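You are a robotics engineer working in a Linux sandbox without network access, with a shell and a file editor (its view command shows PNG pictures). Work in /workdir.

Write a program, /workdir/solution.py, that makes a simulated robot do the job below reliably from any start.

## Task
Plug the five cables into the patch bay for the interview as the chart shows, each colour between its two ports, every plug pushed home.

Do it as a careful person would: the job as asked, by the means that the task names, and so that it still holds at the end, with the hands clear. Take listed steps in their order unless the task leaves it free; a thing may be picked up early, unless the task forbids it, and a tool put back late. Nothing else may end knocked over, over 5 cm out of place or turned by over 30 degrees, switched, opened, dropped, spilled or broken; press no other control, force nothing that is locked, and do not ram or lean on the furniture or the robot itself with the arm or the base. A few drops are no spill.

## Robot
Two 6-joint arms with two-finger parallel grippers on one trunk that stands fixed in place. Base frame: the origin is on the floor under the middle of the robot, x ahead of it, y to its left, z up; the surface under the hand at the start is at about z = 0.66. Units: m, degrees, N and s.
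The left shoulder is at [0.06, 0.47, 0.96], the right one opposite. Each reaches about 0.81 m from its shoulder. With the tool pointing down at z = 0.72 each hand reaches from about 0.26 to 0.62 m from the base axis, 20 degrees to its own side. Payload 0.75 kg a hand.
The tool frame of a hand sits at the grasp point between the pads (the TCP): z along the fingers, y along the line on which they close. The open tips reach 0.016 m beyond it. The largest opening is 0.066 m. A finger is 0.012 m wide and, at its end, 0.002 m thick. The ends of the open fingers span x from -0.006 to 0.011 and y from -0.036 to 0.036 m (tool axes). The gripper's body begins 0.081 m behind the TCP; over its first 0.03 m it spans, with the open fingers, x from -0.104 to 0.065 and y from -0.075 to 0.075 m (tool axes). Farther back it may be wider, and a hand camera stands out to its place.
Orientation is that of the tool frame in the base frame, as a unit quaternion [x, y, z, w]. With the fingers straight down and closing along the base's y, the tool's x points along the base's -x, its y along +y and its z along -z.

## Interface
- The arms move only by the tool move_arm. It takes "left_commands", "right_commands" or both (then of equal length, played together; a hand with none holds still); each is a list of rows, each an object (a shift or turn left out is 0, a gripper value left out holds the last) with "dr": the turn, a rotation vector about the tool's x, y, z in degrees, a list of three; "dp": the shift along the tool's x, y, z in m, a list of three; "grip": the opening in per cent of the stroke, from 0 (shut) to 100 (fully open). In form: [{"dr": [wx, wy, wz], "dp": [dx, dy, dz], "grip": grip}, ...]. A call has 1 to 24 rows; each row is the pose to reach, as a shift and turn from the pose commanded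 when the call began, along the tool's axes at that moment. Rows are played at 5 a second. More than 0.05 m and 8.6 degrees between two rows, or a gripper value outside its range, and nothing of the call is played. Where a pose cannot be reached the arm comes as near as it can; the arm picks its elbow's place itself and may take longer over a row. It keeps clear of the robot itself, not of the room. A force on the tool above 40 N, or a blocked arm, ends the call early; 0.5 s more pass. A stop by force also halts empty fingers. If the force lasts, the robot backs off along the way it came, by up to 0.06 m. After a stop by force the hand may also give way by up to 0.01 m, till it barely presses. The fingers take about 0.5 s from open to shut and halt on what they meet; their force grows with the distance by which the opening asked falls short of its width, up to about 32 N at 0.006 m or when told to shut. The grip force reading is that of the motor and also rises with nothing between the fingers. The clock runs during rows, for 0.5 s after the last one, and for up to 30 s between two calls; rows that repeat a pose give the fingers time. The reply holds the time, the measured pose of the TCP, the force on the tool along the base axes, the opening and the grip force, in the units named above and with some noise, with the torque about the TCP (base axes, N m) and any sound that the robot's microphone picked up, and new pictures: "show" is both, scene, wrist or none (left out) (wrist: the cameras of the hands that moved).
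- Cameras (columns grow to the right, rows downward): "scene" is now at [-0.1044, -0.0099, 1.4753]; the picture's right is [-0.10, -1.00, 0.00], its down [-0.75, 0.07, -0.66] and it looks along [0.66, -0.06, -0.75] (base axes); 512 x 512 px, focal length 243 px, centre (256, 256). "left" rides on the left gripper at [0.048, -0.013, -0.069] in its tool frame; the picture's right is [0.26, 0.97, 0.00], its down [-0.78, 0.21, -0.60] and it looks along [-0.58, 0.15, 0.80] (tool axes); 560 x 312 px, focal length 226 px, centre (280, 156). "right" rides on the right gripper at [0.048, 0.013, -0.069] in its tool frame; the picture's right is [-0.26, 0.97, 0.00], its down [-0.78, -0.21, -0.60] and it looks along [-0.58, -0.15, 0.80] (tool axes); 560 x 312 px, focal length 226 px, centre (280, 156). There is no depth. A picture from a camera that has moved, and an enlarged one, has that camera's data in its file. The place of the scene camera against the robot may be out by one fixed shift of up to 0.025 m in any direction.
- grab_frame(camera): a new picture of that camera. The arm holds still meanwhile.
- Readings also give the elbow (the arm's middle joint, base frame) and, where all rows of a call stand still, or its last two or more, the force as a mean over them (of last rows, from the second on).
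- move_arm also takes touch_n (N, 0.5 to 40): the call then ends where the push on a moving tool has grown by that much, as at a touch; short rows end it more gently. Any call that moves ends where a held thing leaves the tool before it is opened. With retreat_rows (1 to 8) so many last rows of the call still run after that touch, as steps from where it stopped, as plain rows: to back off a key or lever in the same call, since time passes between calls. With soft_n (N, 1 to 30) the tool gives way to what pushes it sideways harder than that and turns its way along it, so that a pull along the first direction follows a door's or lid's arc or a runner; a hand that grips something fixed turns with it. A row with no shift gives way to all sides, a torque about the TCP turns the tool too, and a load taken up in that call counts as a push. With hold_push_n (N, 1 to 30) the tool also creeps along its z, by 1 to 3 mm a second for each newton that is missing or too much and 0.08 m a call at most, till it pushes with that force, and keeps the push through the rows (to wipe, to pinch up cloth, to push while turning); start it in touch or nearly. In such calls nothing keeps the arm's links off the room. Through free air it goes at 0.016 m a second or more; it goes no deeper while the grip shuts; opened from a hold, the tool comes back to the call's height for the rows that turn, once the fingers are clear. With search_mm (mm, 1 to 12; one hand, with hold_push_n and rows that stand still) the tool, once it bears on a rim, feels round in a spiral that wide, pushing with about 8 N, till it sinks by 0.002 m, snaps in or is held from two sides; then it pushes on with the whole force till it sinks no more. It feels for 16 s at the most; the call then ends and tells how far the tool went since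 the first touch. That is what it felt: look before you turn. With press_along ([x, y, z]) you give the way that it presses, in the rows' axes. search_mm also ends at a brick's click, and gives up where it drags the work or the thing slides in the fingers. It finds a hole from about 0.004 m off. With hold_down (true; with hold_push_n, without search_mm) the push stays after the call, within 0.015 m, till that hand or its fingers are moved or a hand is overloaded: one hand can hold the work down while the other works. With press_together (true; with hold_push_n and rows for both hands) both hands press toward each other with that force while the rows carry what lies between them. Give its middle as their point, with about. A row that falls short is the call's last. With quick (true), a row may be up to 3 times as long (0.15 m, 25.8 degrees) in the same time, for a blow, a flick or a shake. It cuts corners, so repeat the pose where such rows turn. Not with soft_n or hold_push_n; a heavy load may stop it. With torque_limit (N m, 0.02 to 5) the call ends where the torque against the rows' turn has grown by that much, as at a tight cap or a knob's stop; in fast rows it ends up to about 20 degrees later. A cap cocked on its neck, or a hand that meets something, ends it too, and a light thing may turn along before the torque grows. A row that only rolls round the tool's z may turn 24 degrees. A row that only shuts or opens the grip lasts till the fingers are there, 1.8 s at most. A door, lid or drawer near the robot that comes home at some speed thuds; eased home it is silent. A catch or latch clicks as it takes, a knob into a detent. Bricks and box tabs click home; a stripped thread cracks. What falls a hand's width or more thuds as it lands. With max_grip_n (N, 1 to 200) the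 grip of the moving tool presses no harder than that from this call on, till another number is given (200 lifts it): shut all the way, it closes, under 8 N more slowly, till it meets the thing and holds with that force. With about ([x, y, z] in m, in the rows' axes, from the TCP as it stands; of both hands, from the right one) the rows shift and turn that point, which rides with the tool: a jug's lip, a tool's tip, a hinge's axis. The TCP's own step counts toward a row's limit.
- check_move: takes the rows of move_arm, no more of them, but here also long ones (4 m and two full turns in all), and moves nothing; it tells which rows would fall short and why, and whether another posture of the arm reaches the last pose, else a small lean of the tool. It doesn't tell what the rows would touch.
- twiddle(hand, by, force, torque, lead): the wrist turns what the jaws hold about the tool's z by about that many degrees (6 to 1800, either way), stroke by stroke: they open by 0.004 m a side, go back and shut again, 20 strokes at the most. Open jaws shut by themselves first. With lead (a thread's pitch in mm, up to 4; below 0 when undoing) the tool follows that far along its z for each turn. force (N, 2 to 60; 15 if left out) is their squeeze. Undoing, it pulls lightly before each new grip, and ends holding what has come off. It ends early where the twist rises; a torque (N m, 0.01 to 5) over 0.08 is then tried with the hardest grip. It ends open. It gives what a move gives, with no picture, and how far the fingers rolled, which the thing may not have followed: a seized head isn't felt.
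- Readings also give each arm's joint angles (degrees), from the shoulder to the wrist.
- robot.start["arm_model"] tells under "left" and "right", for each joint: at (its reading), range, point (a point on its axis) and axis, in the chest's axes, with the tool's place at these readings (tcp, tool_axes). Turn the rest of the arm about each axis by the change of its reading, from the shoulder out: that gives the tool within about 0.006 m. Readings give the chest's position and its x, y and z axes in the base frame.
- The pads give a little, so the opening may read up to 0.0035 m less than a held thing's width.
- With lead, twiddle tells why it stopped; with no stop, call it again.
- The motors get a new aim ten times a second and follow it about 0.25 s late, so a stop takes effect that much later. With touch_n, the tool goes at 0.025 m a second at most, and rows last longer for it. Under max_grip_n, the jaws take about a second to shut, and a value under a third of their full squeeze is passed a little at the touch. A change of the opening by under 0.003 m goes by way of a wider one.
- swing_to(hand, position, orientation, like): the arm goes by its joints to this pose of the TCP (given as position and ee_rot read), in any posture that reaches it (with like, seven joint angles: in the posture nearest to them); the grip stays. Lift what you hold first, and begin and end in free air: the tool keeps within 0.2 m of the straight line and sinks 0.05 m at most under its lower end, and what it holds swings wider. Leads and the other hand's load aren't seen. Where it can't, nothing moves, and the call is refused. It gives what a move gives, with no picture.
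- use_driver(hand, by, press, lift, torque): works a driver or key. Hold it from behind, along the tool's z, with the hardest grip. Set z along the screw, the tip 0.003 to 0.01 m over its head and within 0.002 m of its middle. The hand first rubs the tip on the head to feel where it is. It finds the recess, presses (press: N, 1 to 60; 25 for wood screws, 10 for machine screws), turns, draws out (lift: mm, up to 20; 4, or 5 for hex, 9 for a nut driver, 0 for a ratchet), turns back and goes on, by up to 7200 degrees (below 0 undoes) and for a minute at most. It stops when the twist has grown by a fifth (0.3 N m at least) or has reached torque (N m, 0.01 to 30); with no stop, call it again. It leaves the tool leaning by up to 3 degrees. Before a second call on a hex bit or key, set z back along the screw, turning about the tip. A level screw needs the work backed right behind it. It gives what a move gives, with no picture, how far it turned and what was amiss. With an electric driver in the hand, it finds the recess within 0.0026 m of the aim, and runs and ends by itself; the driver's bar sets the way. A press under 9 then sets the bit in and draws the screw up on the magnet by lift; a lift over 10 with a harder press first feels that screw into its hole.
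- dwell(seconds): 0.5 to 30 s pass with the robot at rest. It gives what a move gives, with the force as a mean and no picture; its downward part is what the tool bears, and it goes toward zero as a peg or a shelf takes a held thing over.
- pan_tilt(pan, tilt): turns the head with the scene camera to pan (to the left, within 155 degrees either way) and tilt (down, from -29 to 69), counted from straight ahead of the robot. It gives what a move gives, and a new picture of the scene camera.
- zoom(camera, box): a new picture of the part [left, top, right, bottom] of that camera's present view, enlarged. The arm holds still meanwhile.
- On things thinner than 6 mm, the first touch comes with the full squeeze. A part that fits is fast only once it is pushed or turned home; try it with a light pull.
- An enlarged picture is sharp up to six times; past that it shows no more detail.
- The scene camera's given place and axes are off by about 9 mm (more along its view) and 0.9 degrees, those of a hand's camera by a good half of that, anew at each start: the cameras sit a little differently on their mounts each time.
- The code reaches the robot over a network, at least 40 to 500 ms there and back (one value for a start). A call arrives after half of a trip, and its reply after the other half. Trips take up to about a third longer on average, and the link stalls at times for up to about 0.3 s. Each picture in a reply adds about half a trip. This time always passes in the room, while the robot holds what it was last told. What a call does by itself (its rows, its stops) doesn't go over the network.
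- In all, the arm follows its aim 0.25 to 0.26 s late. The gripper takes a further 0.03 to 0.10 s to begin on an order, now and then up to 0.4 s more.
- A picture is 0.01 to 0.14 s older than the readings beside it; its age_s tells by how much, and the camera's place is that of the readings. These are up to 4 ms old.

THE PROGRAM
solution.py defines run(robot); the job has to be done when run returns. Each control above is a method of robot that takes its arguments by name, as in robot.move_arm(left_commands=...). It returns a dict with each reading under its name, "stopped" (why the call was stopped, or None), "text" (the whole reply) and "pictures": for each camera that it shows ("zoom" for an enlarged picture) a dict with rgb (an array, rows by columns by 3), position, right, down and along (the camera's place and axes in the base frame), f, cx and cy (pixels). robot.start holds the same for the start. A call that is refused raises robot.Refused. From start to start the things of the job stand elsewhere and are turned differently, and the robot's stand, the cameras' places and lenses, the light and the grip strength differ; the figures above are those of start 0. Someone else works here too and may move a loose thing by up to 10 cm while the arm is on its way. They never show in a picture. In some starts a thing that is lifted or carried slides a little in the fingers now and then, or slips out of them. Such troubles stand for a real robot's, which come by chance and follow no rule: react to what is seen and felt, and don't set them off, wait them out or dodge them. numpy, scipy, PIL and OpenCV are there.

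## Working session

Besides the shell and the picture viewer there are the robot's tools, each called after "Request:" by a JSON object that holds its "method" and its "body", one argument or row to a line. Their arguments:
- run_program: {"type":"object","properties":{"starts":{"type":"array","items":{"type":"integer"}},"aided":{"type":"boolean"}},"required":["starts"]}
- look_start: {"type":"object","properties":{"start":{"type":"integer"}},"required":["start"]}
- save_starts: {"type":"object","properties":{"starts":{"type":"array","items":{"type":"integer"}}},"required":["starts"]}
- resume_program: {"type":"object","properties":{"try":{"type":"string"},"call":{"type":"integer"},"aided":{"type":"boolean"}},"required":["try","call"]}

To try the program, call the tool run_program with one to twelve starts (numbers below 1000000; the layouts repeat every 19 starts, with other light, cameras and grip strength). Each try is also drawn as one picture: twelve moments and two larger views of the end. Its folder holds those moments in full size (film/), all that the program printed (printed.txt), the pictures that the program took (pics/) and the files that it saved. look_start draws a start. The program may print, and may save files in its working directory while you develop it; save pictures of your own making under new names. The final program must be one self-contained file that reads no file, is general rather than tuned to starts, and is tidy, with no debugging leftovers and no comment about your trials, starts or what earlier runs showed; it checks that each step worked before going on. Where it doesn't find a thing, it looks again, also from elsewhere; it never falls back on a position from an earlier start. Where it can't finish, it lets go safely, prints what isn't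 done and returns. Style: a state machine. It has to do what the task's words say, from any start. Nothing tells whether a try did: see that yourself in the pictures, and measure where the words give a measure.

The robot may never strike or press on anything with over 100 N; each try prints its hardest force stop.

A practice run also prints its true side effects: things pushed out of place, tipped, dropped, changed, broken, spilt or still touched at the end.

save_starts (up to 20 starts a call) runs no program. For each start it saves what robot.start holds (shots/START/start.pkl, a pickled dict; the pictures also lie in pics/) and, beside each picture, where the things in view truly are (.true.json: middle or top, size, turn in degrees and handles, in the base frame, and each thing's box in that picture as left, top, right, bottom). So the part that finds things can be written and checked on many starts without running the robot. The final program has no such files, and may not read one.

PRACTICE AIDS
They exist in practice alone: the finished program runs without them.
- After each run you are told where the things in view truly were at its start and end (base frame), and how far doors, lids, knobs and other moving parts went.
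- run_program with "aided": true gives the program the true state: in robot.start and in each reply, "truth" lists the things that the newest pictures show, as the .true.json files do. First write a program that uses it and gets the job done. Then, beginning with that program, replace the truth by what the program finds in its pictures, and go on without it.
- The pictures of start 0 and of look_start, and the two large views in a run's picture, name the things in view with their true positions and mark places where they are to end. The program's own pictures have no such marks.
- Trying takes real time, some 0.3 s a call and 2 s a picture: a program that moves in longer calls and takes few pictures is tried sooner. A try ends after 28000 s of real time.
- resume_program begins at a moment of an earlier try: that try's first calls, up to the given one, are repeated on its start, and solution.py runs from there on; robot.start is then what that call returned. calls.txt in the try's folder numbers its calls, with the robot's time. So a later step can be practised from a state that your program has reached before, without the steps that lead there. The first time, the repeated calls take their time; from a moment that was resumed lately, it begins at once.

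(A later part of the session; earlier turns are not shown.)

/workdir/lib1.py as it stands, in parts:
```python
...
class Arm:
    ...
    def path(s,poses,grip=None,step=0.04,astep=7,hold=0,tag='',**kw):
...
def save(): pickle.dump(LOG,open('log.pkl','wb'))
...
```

View /workdir/runs/033_start228/film.png

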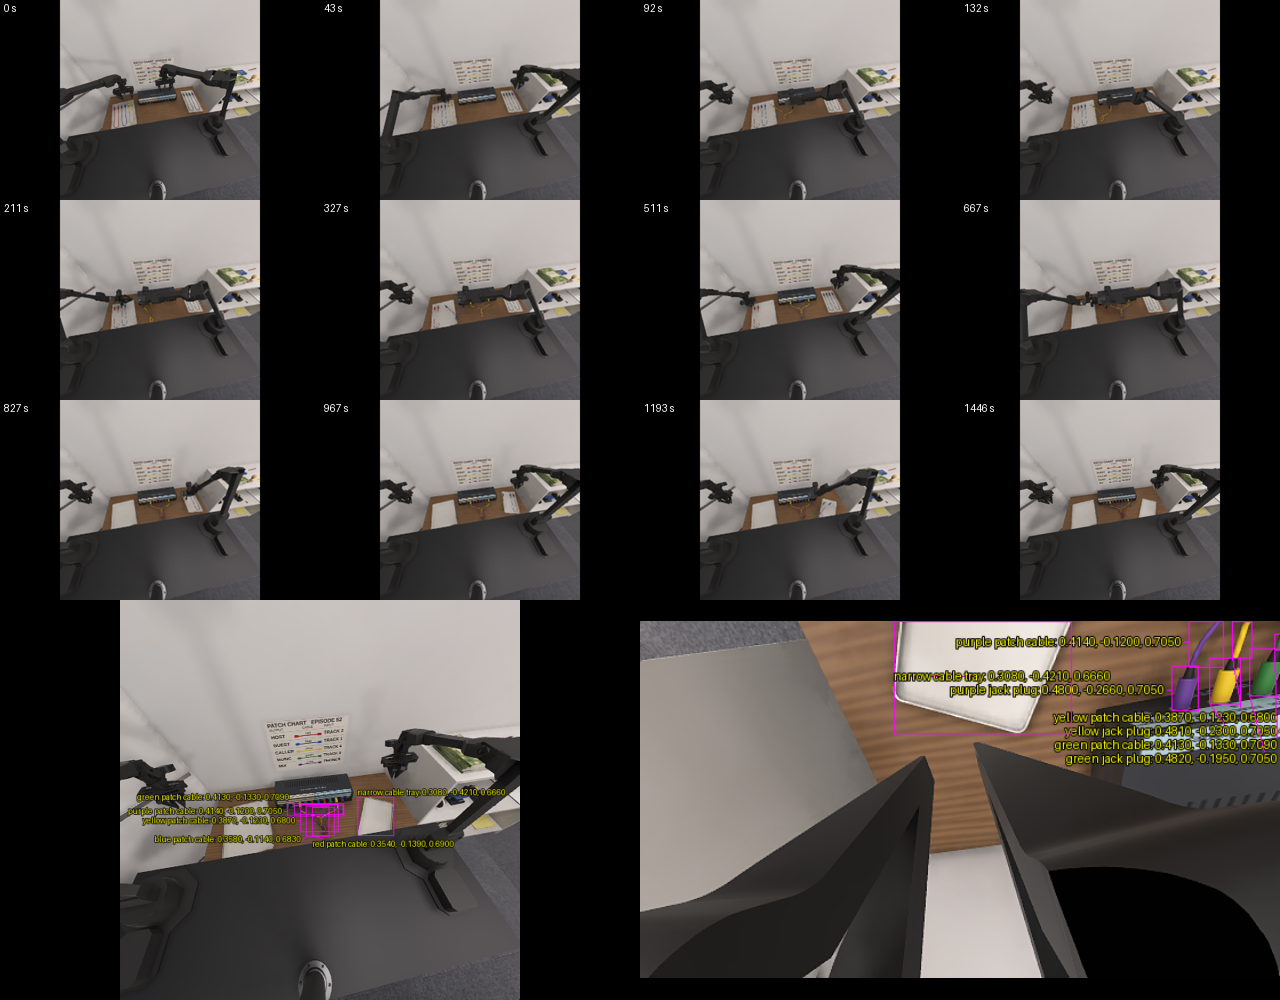

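```bash
cd /workdir; head -c 1500 runs/033_start228/calls.txt; echo; wc -l runs/033_start228/calls.txt; awk '$0 ~ /./' runs/033_start228/calls.txt | sed -n '1p' ; ls runs/033_start228/pics | grep png | tr '\n' ' ' | tail -c 2600
```

```text
1 1.2 s move_arm
2 3.2 s swing_to
3 3.7 s grab_frame
4 5.3 s move_arm
5 7.3 s swing_to
6 7.8 s grab_frame
7 8.5 s grab_frame
8 9.9 s zoom
9 12.9 s swing_to
10 13.4 s grab_frame
11 16.7 s swing_to
12 19.0 s swing_to
13 19.5 s grab_frame
14 22.8 s swing_to
15 23.3 s grab_frame
16 24.0 s zoom
17 25.0 s zoom
18 26.1 s zoom
19 27.9 s zoom
20 29.4 s zoom
21 30.4 s zoom
22 36.8 s move_arm
23 38.6 s swing_to
24 39.1 s grab_frame
25 41.3 s swing_to
26 41.7 s zoom
27 43.4 s move_arm
28 43.8 s zoom
29 46.1 s move_arm
30 47.9 s move_arm
31 48.3 s zoom
32 50.6 s move_arm
33 51.8 s move_arm
34 53.0 s move_arm
35 54.4 s move_arm
36 57.4 s move_arm
37 57.9 s zoom
38 62.5 s move_arm
39 63.0 s zoom
40 64.8 s move_arm
41 67.3 s swing_to
42 67.8 s zoom
43 69.5 s swing_to
44 70.0 s zoom
45 72.3 s move_arm
46 73.9 s move_arm
47 74.3 s zoom
48 76.8 s move_arm
49 78.0 s move_arm
50 78.4 s zoom
51 80.1 s move_arm
52 81.4 s move_arm
53 82.8 s move_arm
54 84.4 s move_arm
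55 86.3 s move_arm
56 89.7 s swing_to
57 90.2 s zoom
58 92.2 s move_arm
59 92.7 s grab_frame
60 94.1 s zoom
61 96.0 s move_arm
62 96.4 s grab_frame
63 98.6 s move_arm
64 99.8 s move_arm
65 100.2 s zoom
66 102.2 s move_arm
67 103.5 s move_arm
68 105.5 s move_arm
69 106.9 s move_arm
70 108.9 s move_arm
71 110.0 s move_arm
72 111.2 s move_arm
73 111.7 s zoom
74 113.4 s move_arm
75 114.7 s move_arm
76 115.9 s move_arm
77 117.1 s move_arm
78 118.3 s move_arm
79 119.4 s move_arm
80 121.4 s move_arm
81 123.2 s move_arm
82 124.7 s move_arm
83 
863 runs/033_start228/calls.txt
1 1.2 s move_arm
8_zoom.png 131_zoom.png 133_zoom.png 140_zoom.png 143_zoom.png 146_zoom.png 148_zoom.png 151_zoom.png 153_zoom.png 162_zoom.png 164_right.png 165_zoom.png 167_right.png 170_zoom.png 174_zoom.png 198_zoom.png 199_zoom.png 203_left.png 205_zoom.png 207_zoom.png 209_zoom.png 216_zoom.png 218_zoom.png 221_zoom.png 223_zoom.png 227_zoom.png 229_zoom.png 237_zoom.png 240_right.png 241_zoom.png 243_right.png 246_zoom.png 249_zoom.png 274_zoom.png 275_zoom.png 279_left.png 281_zoom.png 283_zoom.png 286_zoom.png 292_zoom.png 295_zoom.png 298_zoom.png 300_zoom.png 302_zoom.png 304_zoom.png 313_zoom.png 315_right.png 316_zoom.png 318_right.png 320_zoom.png 327_zoom.png 353_zoom.png 354_zoom.png 357_left.png 360_zoom.png 362_zoom.png 364_zoom.png 370_zoom.png 372_zoom.png 375_zoom.png 377_zoom.png 381_zoom.png 383_zoom.png 391_zoom.png 393_right.png 394_zoom.png 396_right.png 399_zoom.png 407_zoom.png 409_zoom.png 436_zoom.png 437_zoom.png 441_left.png 443_zoom.png 446_zoom.png 448_zoom.png 454_zoom.png 456_zoom.png 459_zoom.png 462_zoom.png 464_zoom.png 466_zoom.png 474_zoom.png 476_right.png 477_zoom.png 479_right.png 481_zoom.png 485_zoom.png 507_zoom.png 508_zoom.png 512_right.png 514_zoom.png 516_zoom.png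 518_zoom.png 523_zoom.png 525_right.png 526_zoom.png 528_right.png 530_zoom.png 533_zoom.png 536_zoom.png 560_zoom.png 561_zoom.png 565_right.png 567_zoom.png 569_zoom.png 572_zoom.png 583_zoom.png 584_zoom.png 587_right.png 589_zoom.png 593_zoom.png 596_zoom.png 603_zoom.png 604_zoom.png 607_right.png 609_zoom.png 611_zoom.png 613_zoom.png 624_zoom.png 625_zoom.png 626_zoom.png 629_right.png 631_right.png 643_zoom.png 644_zoom.png 647_right.png 649_zoom.png 652_zoom.png 654_zoom.png 664_zoom.png 665_zoom.png 668_right.png 670_zoom.png 673_zoom.png 676_zoom.png 686_zoom.png 687_zoom.png 690_right.png 692_zoom.png 694_zoom.png 696_zoom.png 707_zoom.png 708_zoom.png 709_zoom.png 712_right.png 714_right.png 727_zoom.png 728_zoom.png 732_right.png 734_zoom.png 736_zoom.png 738_zoom.png 742_zoom.png 744_right.png 745_zoom.png 747_right.png 749_zoom.png 752_zoom.png 772_zoom.png 773_zoom.png 776_right.png 778_zoom.png 780_zoom.png 782_zoom.png 788_zoom.png 794_zoom.png 797_zoom.png 799_zoom.png 801_zoom.png 804_zoom.png 812_zoom.png 814_left.png 815_zoom.png 817_left.png 819_zoom.png 822_zoom.png 826_zoom.png 849_zoom.png 850_zoom.png 854_right.png 856_zoom.png 858_zoom.png 860_zoom.png 866_zoom.png 872_zoom.png 875_zoom.png 877_zoom.png 880_zoom.png 882_zoom.png 890_zoom.png 892_left.png 893_zoom.png 895_left.png 897_zoom.png 900_zoom.png 906_zoom.png 930_zoom.png 
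```

```bash
cd /workdir; ls src; wc -l src/*; cat build.sh
```

```text
a_arm.py
b_see.py
c_hand.py
d_port.py
e1.py
e2.py
e3.py
e4.py
e5.py
e6.py
e_chart.py
f_job.py
x_dev.py
   262 src/a_arm.py
   519 src/b_see.py
   265 src/c_hand.py
   203 src/d_port.py
    45 src/e1.py
    74 src/e2.py
    39 src/e3.py
    13 src/e4.py
    18 src/e5.py
    16 src/e6.py
    82 src/e_chart.py
   498 src/f_job.py
    37 src/x_dev.py
  2071 total
cd /workdir/src; cat a_arm.py b_see.py c_hand.py d_port.py $(ls e_chart.py 2>/dev/null) f_job.py x_dev.py > ../solution.py; python -m py_compile ../solution.py
```

```bash
cd /workdir; cat > mont.py <<'E'
import sys,glob,os
from PIL import Image, ImageDraw
run,a,b,out=sys.argv[1],int(sys.argv[2]),int(sys.argv[3]),sys.argv[4]
W=int(sys.argv[5]) if len(sys.argv)>5 else 320
fs=[f for f in sorted(glob.glob(f'runs/{run}/pics/*.png')) if a<=int(os.path.basename(f).split('_')[0])<=b]
n=1600//W; H=W*3//4
im=Image.new('RGB',(n*W,H*((len(fs)+n-1)//n)))
for i,f in enumerate(fs):
    p=Image.open(f).convert('RGB'); p.thumbnail((W,H))
    im.paste(p,((i%n)*W,(i//n)*H)); ImageDraw.Draw(im).text(((i%n)*W+2,(i//n)*H+2),os.path.basename(f)[:-4],fill=(255,255,0))
im.save(out)
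E
python mont.py 033_start228 507 654 m1.png; python mont.py 033_start228 655 790 m2.png; cat src/f_job.py
```

```text
# ---------------------------------------------------------------- the job

class Head:
    """The scene camera; shift sets its place right."""

    def __init__(self, robot, room):
        self.robot, self.room = robot, room
        self.picture, self.shift = robot.start["pictures"]["scene"], np.zeros(3)

    def look(self, point=None, times=3.0):
        if point is None:
            picture = self.picture = self.robot.grab_frame(camera="scene")["pictures"]["scene"]
        else:
            box = View(self.picture, self.shift).box_round(np.asarray(point), times)
            picture = self.robot.zoom(camera="scene", box=box)["pictures"]["zoom"]
        return View(picture, self.shift)

    def find_bay(self):
        """The bay and a close picture of it; it is first looked for where it last stood."""
        for guess in (self.room.bay, None, None):
            p, R = spot_bay(self.look()) if guess is None else (guess.p, guess.R)
            view = self.look(p, 3.6)
            prior = Fit.guess(p, R, (0.02, 0.012, 0.008), (1, 1, 2), frame_along(unit(p - view.origin)))
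            bay = search_bay(view, prior, view.finger_mask(), self.room.filled, 20, (8, 6, 4, 3, 2, 1.5))
            trace(None, "scene bay", bay.p, np.degrees(rotvec(bay.R)), bay.met.mean(), bay.margin)
            if bay.met.mean() > 0.6 and bay.margin > 40:
                return bay, view
        raise Trouble("the scene camera does not show the bay")


def upright(fit):
    """The bay's pose, standing level on the desk."""
    yaw = np.degrees(np.arctan2(-fit.R[0, 1], fit.R[1, 1]))
    return Fit(np.r_[fit.p[:2], DESK + PORT_HEIGHT], turn(Z, yaw), fit.doubt)


class Route:
    """One plug's way: the port that it goes to, and the hand, grip and posture that pick it up."""

    def __init__(self, index, plug=None, picker=None, grip=None, posture=None, cost=0.0):
        self.index, self.plug, self.cost = index, plug, cost
        self.picker, self.grip, self.posture = picker, grip, posture

    def same_plug(self, other):
        return norm(other.plug.p - self.plug.p) < 0.015

    def likeness(self, other):
        """How far this route repeats the other's way to pick the plug up, from 0 to 1."""
        if other.picker is not self.picker or other.grip.part != self.grip.part or not self.same_plug(other):
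            return 0.0
        return 0.3 + 0.7 * np.exp(-np.hypot(other.grip.roll - self.grip.roll, other.grip.lean - self.grip.lean) / 8)


class Job:
    """The state machine: each state is a method that returns the next one."""

    PATIENCE, TAKING_LEAN = 16, 32

    def __init__(self, robot):
        self.robot, self.room = robot, Room()
        self.head = Head(robot, self.room)
        self.hands = [Hand(robot, side, self.room) for side in ("left", "right")]
        self.chart, self.gaps, self.snapped = {}, {}, set()
        self.pushes, self.idle_pushes = Counter(), Counter()
        self.setbacks, self.failed_routes, self.tugged = Counter(), [], []
        self.whereabouts, self.others, self.desk_view = {}, [], None
        self.colour = self.route = self.docking = None
        self.retries = 0

    def run(self):
        state = self.survey
        while state is not None:
            trace(None, "=== " + state.__name__)
            try:
                state = state()
            except (Trouble, ValueError, self.robot.Refused) as trouble:
                print("Setback in %s: %s" % (state.__name__, trouble))
                self.setbacks[self.colour] += 1
                self.retries += 1
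                if state == self.pick:
                    self.failed_routes.append(self.route)
                state = self.recover if self.retries < 6 else self.abandon

    def other(self, hand):
        return self.hands[hand is self.hands[0]]

    def holder(self):
        """The hand that holds a plug; of two, the one that has the barrel."""
        return min((hand for hand in self.hands if hand.holds()), key=lambda hand: hand.grip.part, default=None)

    def taken_ports(self):
        """Where a plug of the present colour already sits in the bay."""
        return [self.room.port(index) for index in self.room.filled if self.chart[index] == self.colour]

    # ------------------------------------------------------------ looking and planning

    def survey(self):
        """Clears the view and relates the cameras to the hands."""
        for hand in self.hands:
            hand.calibrate()
        seen, _ = self.head.find_bay()
        self.room.bay, self.room.wall = upright(seen), seen.p[0] + BAY_DEPTH
        places = []
        for hand, index in zip(self.hands, (2, 9)):
            places.append(Docking(hand, index, 0).survey(30))
            hand.park()
        self.room.bay.p[:2] = np.mean(places, axis=0)[:2]
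        self.head.shift += self.room.bay.p - seen.p
        self.room.wall = find_wall(self.head.look(), self.room.bay) - WALL_MARGIN
        trace(None, "room", self.room.bay.p, self.room.wall)
        return self.read

    def read(self):
        """Reads the chart till two readings agree, and notes where each cable lies."""
        wall, readings = self.room.wall + WALL_MARGIN, []
        for times in (3.2, 2.8, 3.6, 2.4, 2.0):
            with suppress(Trouble):
                readings.append(read_chart(self.head.look([wall, self.room.bay.p[1], DESK + 0.23], times), wall))
                if readings[-1] in readings[:-1]:
                    break
        else:
            raise Trouble("the chart is not legible")
        self.chart = readings[-1]
        print("The chart says:", ", ".join(LABELS[index] + " " + self.chart[index] for index in sorted(self.chart)))
        for side in (1, -1):
            view = self.head.look([0.48, 0.32 * side, DESK])
            for colour in COLOURS:
                for plug in spot_plugs(view, colour, view.finger_mask(), self.room.bay):
                    self.whereabouts[colour] = plug.p
        return self.inspect

    def inspect(self):
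        """With both hands out of the way, sees where the bay stands and how each plug sits in it."""
        self.colour = self.route = self.docking = None
        for hand in self.hands:
            hand.park()
        bay, self.desk_view = self.head.find_bay()
        self.room.bay = upright(bay)
        self.gaps = {index: plug_gap(self.desk_view, bay, index, self.chart[index]) for index in self.pushes}
        self.room.filled = {index for index, gap in self.gaps.items() if gap is not None}
        self.snapped &= self.room.filled
        self.retries = 0
        return self.choose

    def is_home(self, index):
        """Whether the plug snapped in and shows no gap. Each push that did not move it widens the limit."""
        if index not in self.room.filled:
            return False
        if index in self.snapped:
            return self.gaps[index] < 0.003 + 0.0015 * self.idle_pushes[index]
        return self.gaps[index] < 0.001 and self.idle_pushes[index] > 2

    def choose(self):
        """Finishes what is begun; then takes the cables side by side, those next to the bay first."""
        ports = [index for index, colour in self.chart.items()
                 if not self.is_home(index) and max(self.setbacks[colour], self.pushes[index]) < self.PATIENCE]
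        if not ports:
            return self.finish
        begun, middle = {self.chart[index] for index in self.room.filled}, self.room.bay.p[1]

        def rank(index):
            colour = self.chart[index]
            aside = self.whereabouts.get(colour, -Y)[1] - middle
            return self.setbacks[colour] // 8, index not in self.room.filled, colour not in begun, aside < 0, abs(aside)

        index = min(ports, key=rank)
        self.colour = self.chart[index]
        if index in self.room.filled:
            self.route = Route(index)
            return self.grip_again
        return self.plan

    def loose_plugs(self, view):
        """The plugs of the present colour in a picture, less those in the bay."""
        covered, axis = view.finger_mask(), self.room.bay.R[:, 0]
        for index in self.room.filled if view.hand is None else ():
            covered |= plug_mask(view, self.room.port(index) - SEATED * axis, axis)
        seats = [port - SEATED * axis - view.origin for port in self.taken_ports()]
        slack = 0.012 if view.hand is None else 0.04
        return [plug for plug in spot_plugs(view, self.colour, covered, self.room.bay)
                if all(norm(seat - unit(plug.p - view.origin) * norm(seat)) > slack for seat in seats)]

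    def search_views(self):
        """Pictures of the desk: from the scene camera, then from the hands' cameras."""
        side = 1 if self.whereabouts.get(self.colour, Y)[1] > self.room.bay.p[1] else -1
        for place in ([0.48, 0.32 * side, DESK], [0.48, -0.32 * side, DESK], [0.4, self.room.bay.p[1], DESK]):
            yield self.head.look(place)
        for ahead, sideways in ((0.3, 0.15), (0.3, -0.15), (0.32, 0.4), (0.32, -0.4), (0.42, 0.15), (0.42, -0.15)):
            hand = self.hands[sideways * side < 0]
            hand.set_grip(0.06)
            hand.travel(np.array([ahead, sideways * side, 0.88]), attitude(0, 0, -20))
            view = hand.look()
            hand.set_grip(0.028)
            hand.park()
            yield view

    def search(self):
        """Finds the loose plugs of the present colour and notes which others lie near."""
        for view in self.search_views():
            plugs = self.loose_plugs(view)
            if plugs:
                self.others = [plug for colour in COLOURS if colour != self.colour
                               for plug in spot_plugs(view, colour, view.finger_mask(), self.room.bay)]
                self.whereabouts[self.colour] = plugs[0].p
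                return plugs
        self.whereabouts.pop(self.colour, None)
        self.setbacks[self.colour] += 2
        return []

    def grips(self, hand, plug, part, others):
        """The grips by which the hand can take the lying plug, each with its posture and a cost."""
        rolls, leans = Grip.PARTS[part][3:]
        near = [other.p + station * other.R[:, 0] for other in others for station in np.arange(-0.025, 0.046, 0.01)]
        near = np.reshape(near, (-1, 3))
        for grip in (Grip(part, roll, lean, True) for roll in rolls for lean in leans):
            p, R = grip.pose(plug)
            room = min(self.room.clearance(*grip.pose(plug, gap), grip.opening) for gap in (0, 0.025, 0.05))
            if room < 0.004 or all(self.room.clearance(*pose, grip.opening) < 0.025 for pose in grip.lookouts(plug)):
                continue
            tips = [p + R @ [0, side * grip.opening / 2, FINGER_TIP] for side in (-1, 1)]
            crowding = max(0, 0.018 - min(np.linalg.norm((near - tip)[:, :2], axis=1).min(initial=1) for tip in tips))
            for q in hand.kin.postures(p, R):
                above = hand.kin.inverse(*grip.pose(plug, 0.05), q)
                if above is None or q[2] < np.radians(32) or np.any(np.abs(above - hand.kin.limits.T) < 0.06):
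                    continue
                bend = np.degrees(min(abs(q[4]), above[4] * np.sign(q[4])))
                if bend > 5:
                    yield grip, above, (abs(grip.lean - leans[0]) / 20 + abs(grip.roll) / 12 + max(0, 13 - bend) / 3
                                        + abs(q[3]) / 3 + max(0, 0.018 - room) * 200 + crowding * 200)

    def routes(self, plug, others, ports):
        """The ways to bring the plug to one of the ports.

        Taken by the barrel it goes straight in, taken by the pin it is handed over; else it has to be laid down first.
        A cable's outer plug goes first: its mate then swings into the gap.
        """
        for hand in self.hands:
            partner = self.other(hand)
            grips = [found for part in ("barrel", "pin") for found in self.grips(hand, plug, part, others)]
            for index in ports:
                far = 20 * norm(plug.p - self.room.port(index)) - 60 * abs(plug.p[1] - self.room.bay.p[1])
                leans = {grip.lean for grip, _, _ in grips if grip.part == "barrel"}
                rolls = {lean: port_roll(hand, index, lean) for lean in leans}
                partner_roll = port_roll(partner, index, self.TAKING_LEAN) if grips else None
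                for grip, q, cost in grips:
                    plugger, roll = (hand, rolls[grip.lean]) if grip.part == "barrel" else (partner, partner_roll)
                    stretch = max(0, norm(self.room.port(index) - plugger.kin.points[1]) - 0.68)
                    onward = 9 if roll is None else 1.5 * (plugger is partner) + 25 * stretch + abs(roll) / 15
                    yield Route(index, plug, hand, grip, q, far + cost + onward)

    def plan(self):
        """Picks the plug, the port, the hands and the grip for the next step."""
        ports = [index for index in self.chart if self.chart[index] == self.colour and index not in self.room.filled]
        plugs, failed = self.search(), self.failed_routes
        routes = [route for plug in plugs
                  for route in self.routes(plug, self.others + [mate for mate in plugs if mate is not plug], ports)]
        self.route = min(routes, key=lambda route: route.cost + 3 * sum(map(route.likeness, failed)), default=None)
        if self.route is None or sum(map(self.route.same_plug, failed)) > 2:
            return self.tug
        trace(self.route.picker, "route", self.colour, self.route.index, self.route.grip.part, self.route.grip.roll, self.route.grip.lean, "-", self.route.cost, self.route.plug.p, self.route.plug.R[:, 0], np.degrees(self.route.posture))
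        for hand in self.hands:
            hand.tether = next((port - 0.04 * X for port in self.taken_ports()), None)
        return self.pick

    # ------------------------------------------------------------ moving plugs

    def find_again(self):
        """The route's plug as the picking hand sees it from above."""
        route, hand = self.route, self.route.picker
        for p, R in route.grip.lookouts(route.plug):
            if self.room.clearance(p, R, hand.width) < 0.025 or not hand.postures(p, R):
                continue
            hand.travel(p, R, route.posture)
            plugs = self.loose_plugs(hand.look())
            trace(hand, "spot", [(found.p - route.plug.p) * 1000 for found in plugs], [found.sureness for found in plugs])
            for plug in sorted(plugs, key=lambda plug: norm(plug.p - route.plug.p)):
                alike = plug.R[:, 0] @ route.plug.R[:, 0]
                if norm(plug.p - route.plug.p) < 0.05 and abs(alike) > 0.94:
                    return Fit(plug.p, frame_along(plug.R[:, 0] * np.sign(alike)), plug.doubt)
        raise Trouble("the %s plug is not where it was" % self.colour)

    def pick(self):
        """Grips the plug and lifts it."""
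        route, hand = self.route, self.route.picker
        hand.set_grip(route.grip.opening)
        plug = self.find_again()
        hand.travel(*route.grip.pose(plug, 0.05), route.posture)
        hand.grasp(self.colour, plug, route.grip, 0.0055 + 0.001 * min(self.setbacks[self.colour], 3))
        hand.rise(0.12)
        hand.see_held(self.colour)
        return self.carry_on()

    def loose_end(self, cable, spots):
        """Where the plug lies, or else where its cable goes out of sight, and the pull that brings it into the open."""
        if self.colour in self.whereabouts:
            end, bay = self.whereabouts[self.colour], self.room.bay
            outward = np.sign(end[1] - bay.p[1]) * (1 if abs(end[1]) < 0.45 else -2)
            return end, np.array([np.clip(bay.p[0] - 0.08 - end[0], -0.11, 0.08), 0.04 * outward, 0])
        ends = [spot for spot in spots if all(norm(other.p - spot.p - 0.035 * spot.R[:, 0]) > 0.03 for other in cable)]
        if not ends:
            raise Trouble("neither a loose %s plug nor its cable is in sight" % self.colour)
        spot = ends[self.setbacks[self.colour] % len(ends)]
        return spot.p, -0.1 * spot.R[:, 0]

    def tug(self):
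        """Where the plug cannot be taken or is not in sight, pulls it out into the open by its cable."""
        self.failed_routes = []
        view = self.head.look([0.42, self.whereabouts.get(self.colour, self.room.bay.p)[1], DESK], 2.6)
        others = [spot for colour in COLOURS if colour != self.colour for spot in spot_cable(view, colour)]
        cable = spot_cable(view, self.colour)
        spots = [spot for spot in cable if all(norm(spot.p - port) > 0.14 for port in self.taken_ports())]
        end, pull = self.loose_end(cable, spots)
        demerit = lambda spot: 25 * norm(spot.p - end) + 4 * sum(norm(spot.p - place) < 0.03 for place in self.tugged)
        ways = [(cost + demerit(spot) - 6 * share, hand, spot, grip, posture, share * pull)
                for spot in spots for hand in self.hands
                for grip, posture, cost in self.grips(hand, spot, "cable", others) for share in (1.0, 0.5)
                if self.room.clearance(spot.p + share * pull + 0.03 * Z, grip.pose(spot)[1], 0) > 0.012]
        if not ways:
            raise Trouble("no hand can take the %s plug or its cable" % self.colour)
        _, hand, spot, grip, posture, pull = min(ways, key=lambda way: way[0])
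        trace(hand, "route tug", self.colour, end, spot.p, grip.lean, pull, np.degrees(posture))
        self.tugged.append(spot.p)
        hand.set_grip(grip.opening)
        hand.travel(*grip.pose(spot, 0.07), posture)
        hand.pinch_cable(self.colour, spot, grip)
        hand.rise(0.03)
        hand.shift(pull, touch_n=18)
        hand.shift(-0.015 * Z)
        hand.let_go(0.06)
        self.setbacks[self.colour] += 1
        return self.inspect

    def carry_on(self):
        """The next state for the plug that is held."""
        hand, index = self.holder(), self.route.index
        if hand.grip.part == "pin":
            return self.lay_down if port_roll(self.other(hand), index, self.TAKING_LEAN) is None else self.hand_over
        usable = 15 < hand.lean() < 48 and port_roll(hand, index, hand.lean()) is not None
        return self.approach if usable else self.lay_down

    def hand_over(self):
        """One hand holds the plug out by its pin, and the other takes the barrel."""
        giver = self.holder()
        taker, place = self.other(giver), np.array([0.37, 0.04 * giver.sign, 0.86])
        for _ in range(3):
            giver.travel(*giver.carrying(place, np.eye(3), -80 * giver.sign))
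            giver.see_held(self.colour)
            if (giver.R @ giver.axis)[0] > 0.985:
                break
        plug = Fit(giver.p + giver.R @ giver.centre, frame_along(giver.R @ giver.axis), None)
        grip = Grip("barrel", -22 * taker.sign, self.TAKING_LEAN, False)
        taker.set_grip(grip.opening)
        plug = taker.find_offered(self.colour, plug, grip)
        taker.travel(*grip.pose(plug, 0.05), taker.q)
        taker.grasp(self.colour, plug, grip)
        giver.let_go(0.09)
        giver.park()
        taker.see_held(self.colour)
        return self.carry_on()

    def lay_down(self):
        """Lays the plug on a bare spot of the desk, tip ahead, from where it is easy to take anew."""
        hand, goal, view = self.holder(), self.room.port(self.route.index), self.desk_view
        R = attitude(0, 0, np.clip(hand.lean(), -15, 38))
        lift = 0.004 + 0.04 * abs((R @ hand.axis)[2])
        bare = ndimage.distance_transform_edt(np.pad(wood_mask(view), 1))[1:-1, 1:-1].astype(np.float32)

        def cost(spot):
            room = self.room.clearance(*Grip("pin", 0, 5, True).pose(Fit(spot + 0.02 * X, np.eye(3), None)), 0.04)
            free = sample(bare, view.project(spot + np.outer((-0.012, 0.012, 0.035), X)[None])).min() / view.scale(spot)
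            strain = 0 if hand.tether is None else max(0, norm(spot - hand.tether) - CABLE_REACH + 0.08)
            return (norm(spot - goal) + 2 * abs(spot[0] - 0.38) + 0.5 * abs(spot[1] - 0.1 * hand.sign)
                    - 25 * min(free, 0.025) + 100 * max(0, 0.018 - room) + 20 * strain)

        spots = [np.array([x, y, DESK + 0.011])
                 for x in np.arange(0.335, 0.5, 0.015) for y in np.arange(-0.44, 0.45, 0.015)]
        for spot in sorted(spots, key=cost):
            p = spot + lift * Z - R @ hand.centre
            if (self.room.clearance(p + 0.06 * Z, R, 0.03) > 0.012
                    and any(abs(q[4]) > 0.2 and q[2] > 0.6 for q in hand.postures(p, R))):
                hand.travel(p + 0.06 * Z, R)
                hand.settle(p, R, 0.003, 2, touch_n=15)
                hand.let_go(0.06)
                self.whereabouts[self.colour] = spot
                self.setbacks[self.colour] += 1
                return self.inspect
        raise Trouble("there is no spot to lay the %s plug on" % self.colour)

    def approach(self):
        """Brings the plug before its port."""
        hand, index = self.holder(), self.route.index
        self.docking = Docking(hand, index, port_roll(hand, index, hand.lean()))
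        self.docking.survey(hand.lean())
        hand.see_held(self.colour)
        self.docking.come_down()
        return self.insert

    def insert(self):
        """Lines the plug up and pushes; where the tip meets the panel, tries again."""
        for attempt in range(4):
            self.docking.find_port(self.colour, attempt > 0)
            self.docking.line_up(self.colour)
            if self.push() > 0.012:
                return self.release
        raise Trouble("the %s plug does not enter its port" % self.colour)

    def push(self):
        index = self.route.index
        depth, snapped = self.docking.push()
        trace(self.docking.hand, "pushed", depth * 1000, snapped, port=(self.colour, index))
        if depth > 0.012:
            self.pushes[index] += 1
            self.idle_pushes[index] = 0 if snapped else self.idle_pushes[index] + 1
        if snapped:
            self.snapped.add(index)
        return depth

    def release(self):
        hand = self.docking.hand
        hand.let_go(0.06)
        hand.rise(0.04)
        return self.inspect

    def grip_again(self):
        """Takes a plug that stands out of its port by the barrel and pushes it home."""
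        index = self.route.index
        rolls = {hand: port_roll(hand, index, self.TAKING_LEAN) for hand in self.hands}
        hand = min((hand for hand in rolls if rolls[hand] is not None), key=lambda hand: abs(rolls[hand]), default=None)
        if hand is None:
            raise Trouble("no hand reaches the %s port" % LABELS[index])
        grip, docking = Grip("barrel", rolls[hand], self.TAKING_LEAN, False), Docking(hand, index, rolls[hand])
        hand.set_grip(grip.opening - 0.002)
        docking.survey(grip.lean)
        centre = port_place(index) - (SEATED + self.gaps[index]) * X
        for gap in (0.06, 0.04):
            hand.travel(*grip.pose(Fit(docking.seen_at(centre), docking.seen_axes, None), gap), hand.q)
            if not docking.follow(hand.look(), 0.004, 1.0):
                raise Trouble("the bay is not where it was")
        hand.grasp(self.colour, Fit(docking.seen_at(centre), docking.seen_axes, None), grip)
        self.docking = docking
        docking.follow(hand.look(), 0.002, 0.4)
        self.push()
        return self.release

    # ------------------------------------------------------------ when things go wrong

    def recover(self):
        """Draws the hands back; a plug that is still held is tried once more, then laid down."""
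        holder, docking = self.holder(), self.docking
        if holder is not None and docking is not None and docking.place is not None:
            self.docking, depth = None, docking.depth()
            if depth > 0.02:
                self.pushes[docking.index] += 1
                holder = None
            elif depth > -0.04:
                holder.shift(-(depth + 0.04) * docking.ways[:, 0], step=0.005)
        for hand in self.hands:
            if hand is not holder and not hand.parked():
                hand.let_go(0.06)
                hand.rise(0.04)
                hand.park()
        if holder is None:
            return self.inspect if self.chart else self.survey
        if holder.p[2] < DESK + 0.12:
            holder.rise(0.06)
        if self.retries > 2 and holder.holds():
            return self.lay_down
        holder.see_held(self.colour)
        return self.carry_on()

    def abandon(self):
        """Sets a held plug down where it is and clears the hands, as far as that can be done."""
        for hand in self.hands:
            with suppress(Trouble, self.robot.Refused):
                if hand.holds():
                    hand.shift(max(0, 0.35 - hand.p[0]) * X, touch_n=12)
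                    hand.shift((DESK + 0.02 - hand.p[2]) * Z, touch_n=12)
            with suppress(Trouble, self.robot.Refused):
                if not hand.parked():
                    hand.let_go(0.06)
                    hand.park()
        return self.finish if self.retries > 8 else self.inspect if self.chart else self.survey

    def finish(self):
        missing = ["the %s plug at %s" % (colour, LABELS[index])
                   for index, colour in self.chart.items() if not self.is_home(index)]
        if not self.chart:
            print("Not done: the chart was not read, so no cable is plugged in.")
        elif missing:
            print("Not done:", ", ".join(missing))
        else:
            print("All five cables are plugged in as the chart shows.")


def run(robot):
    Job(robot).run()
```

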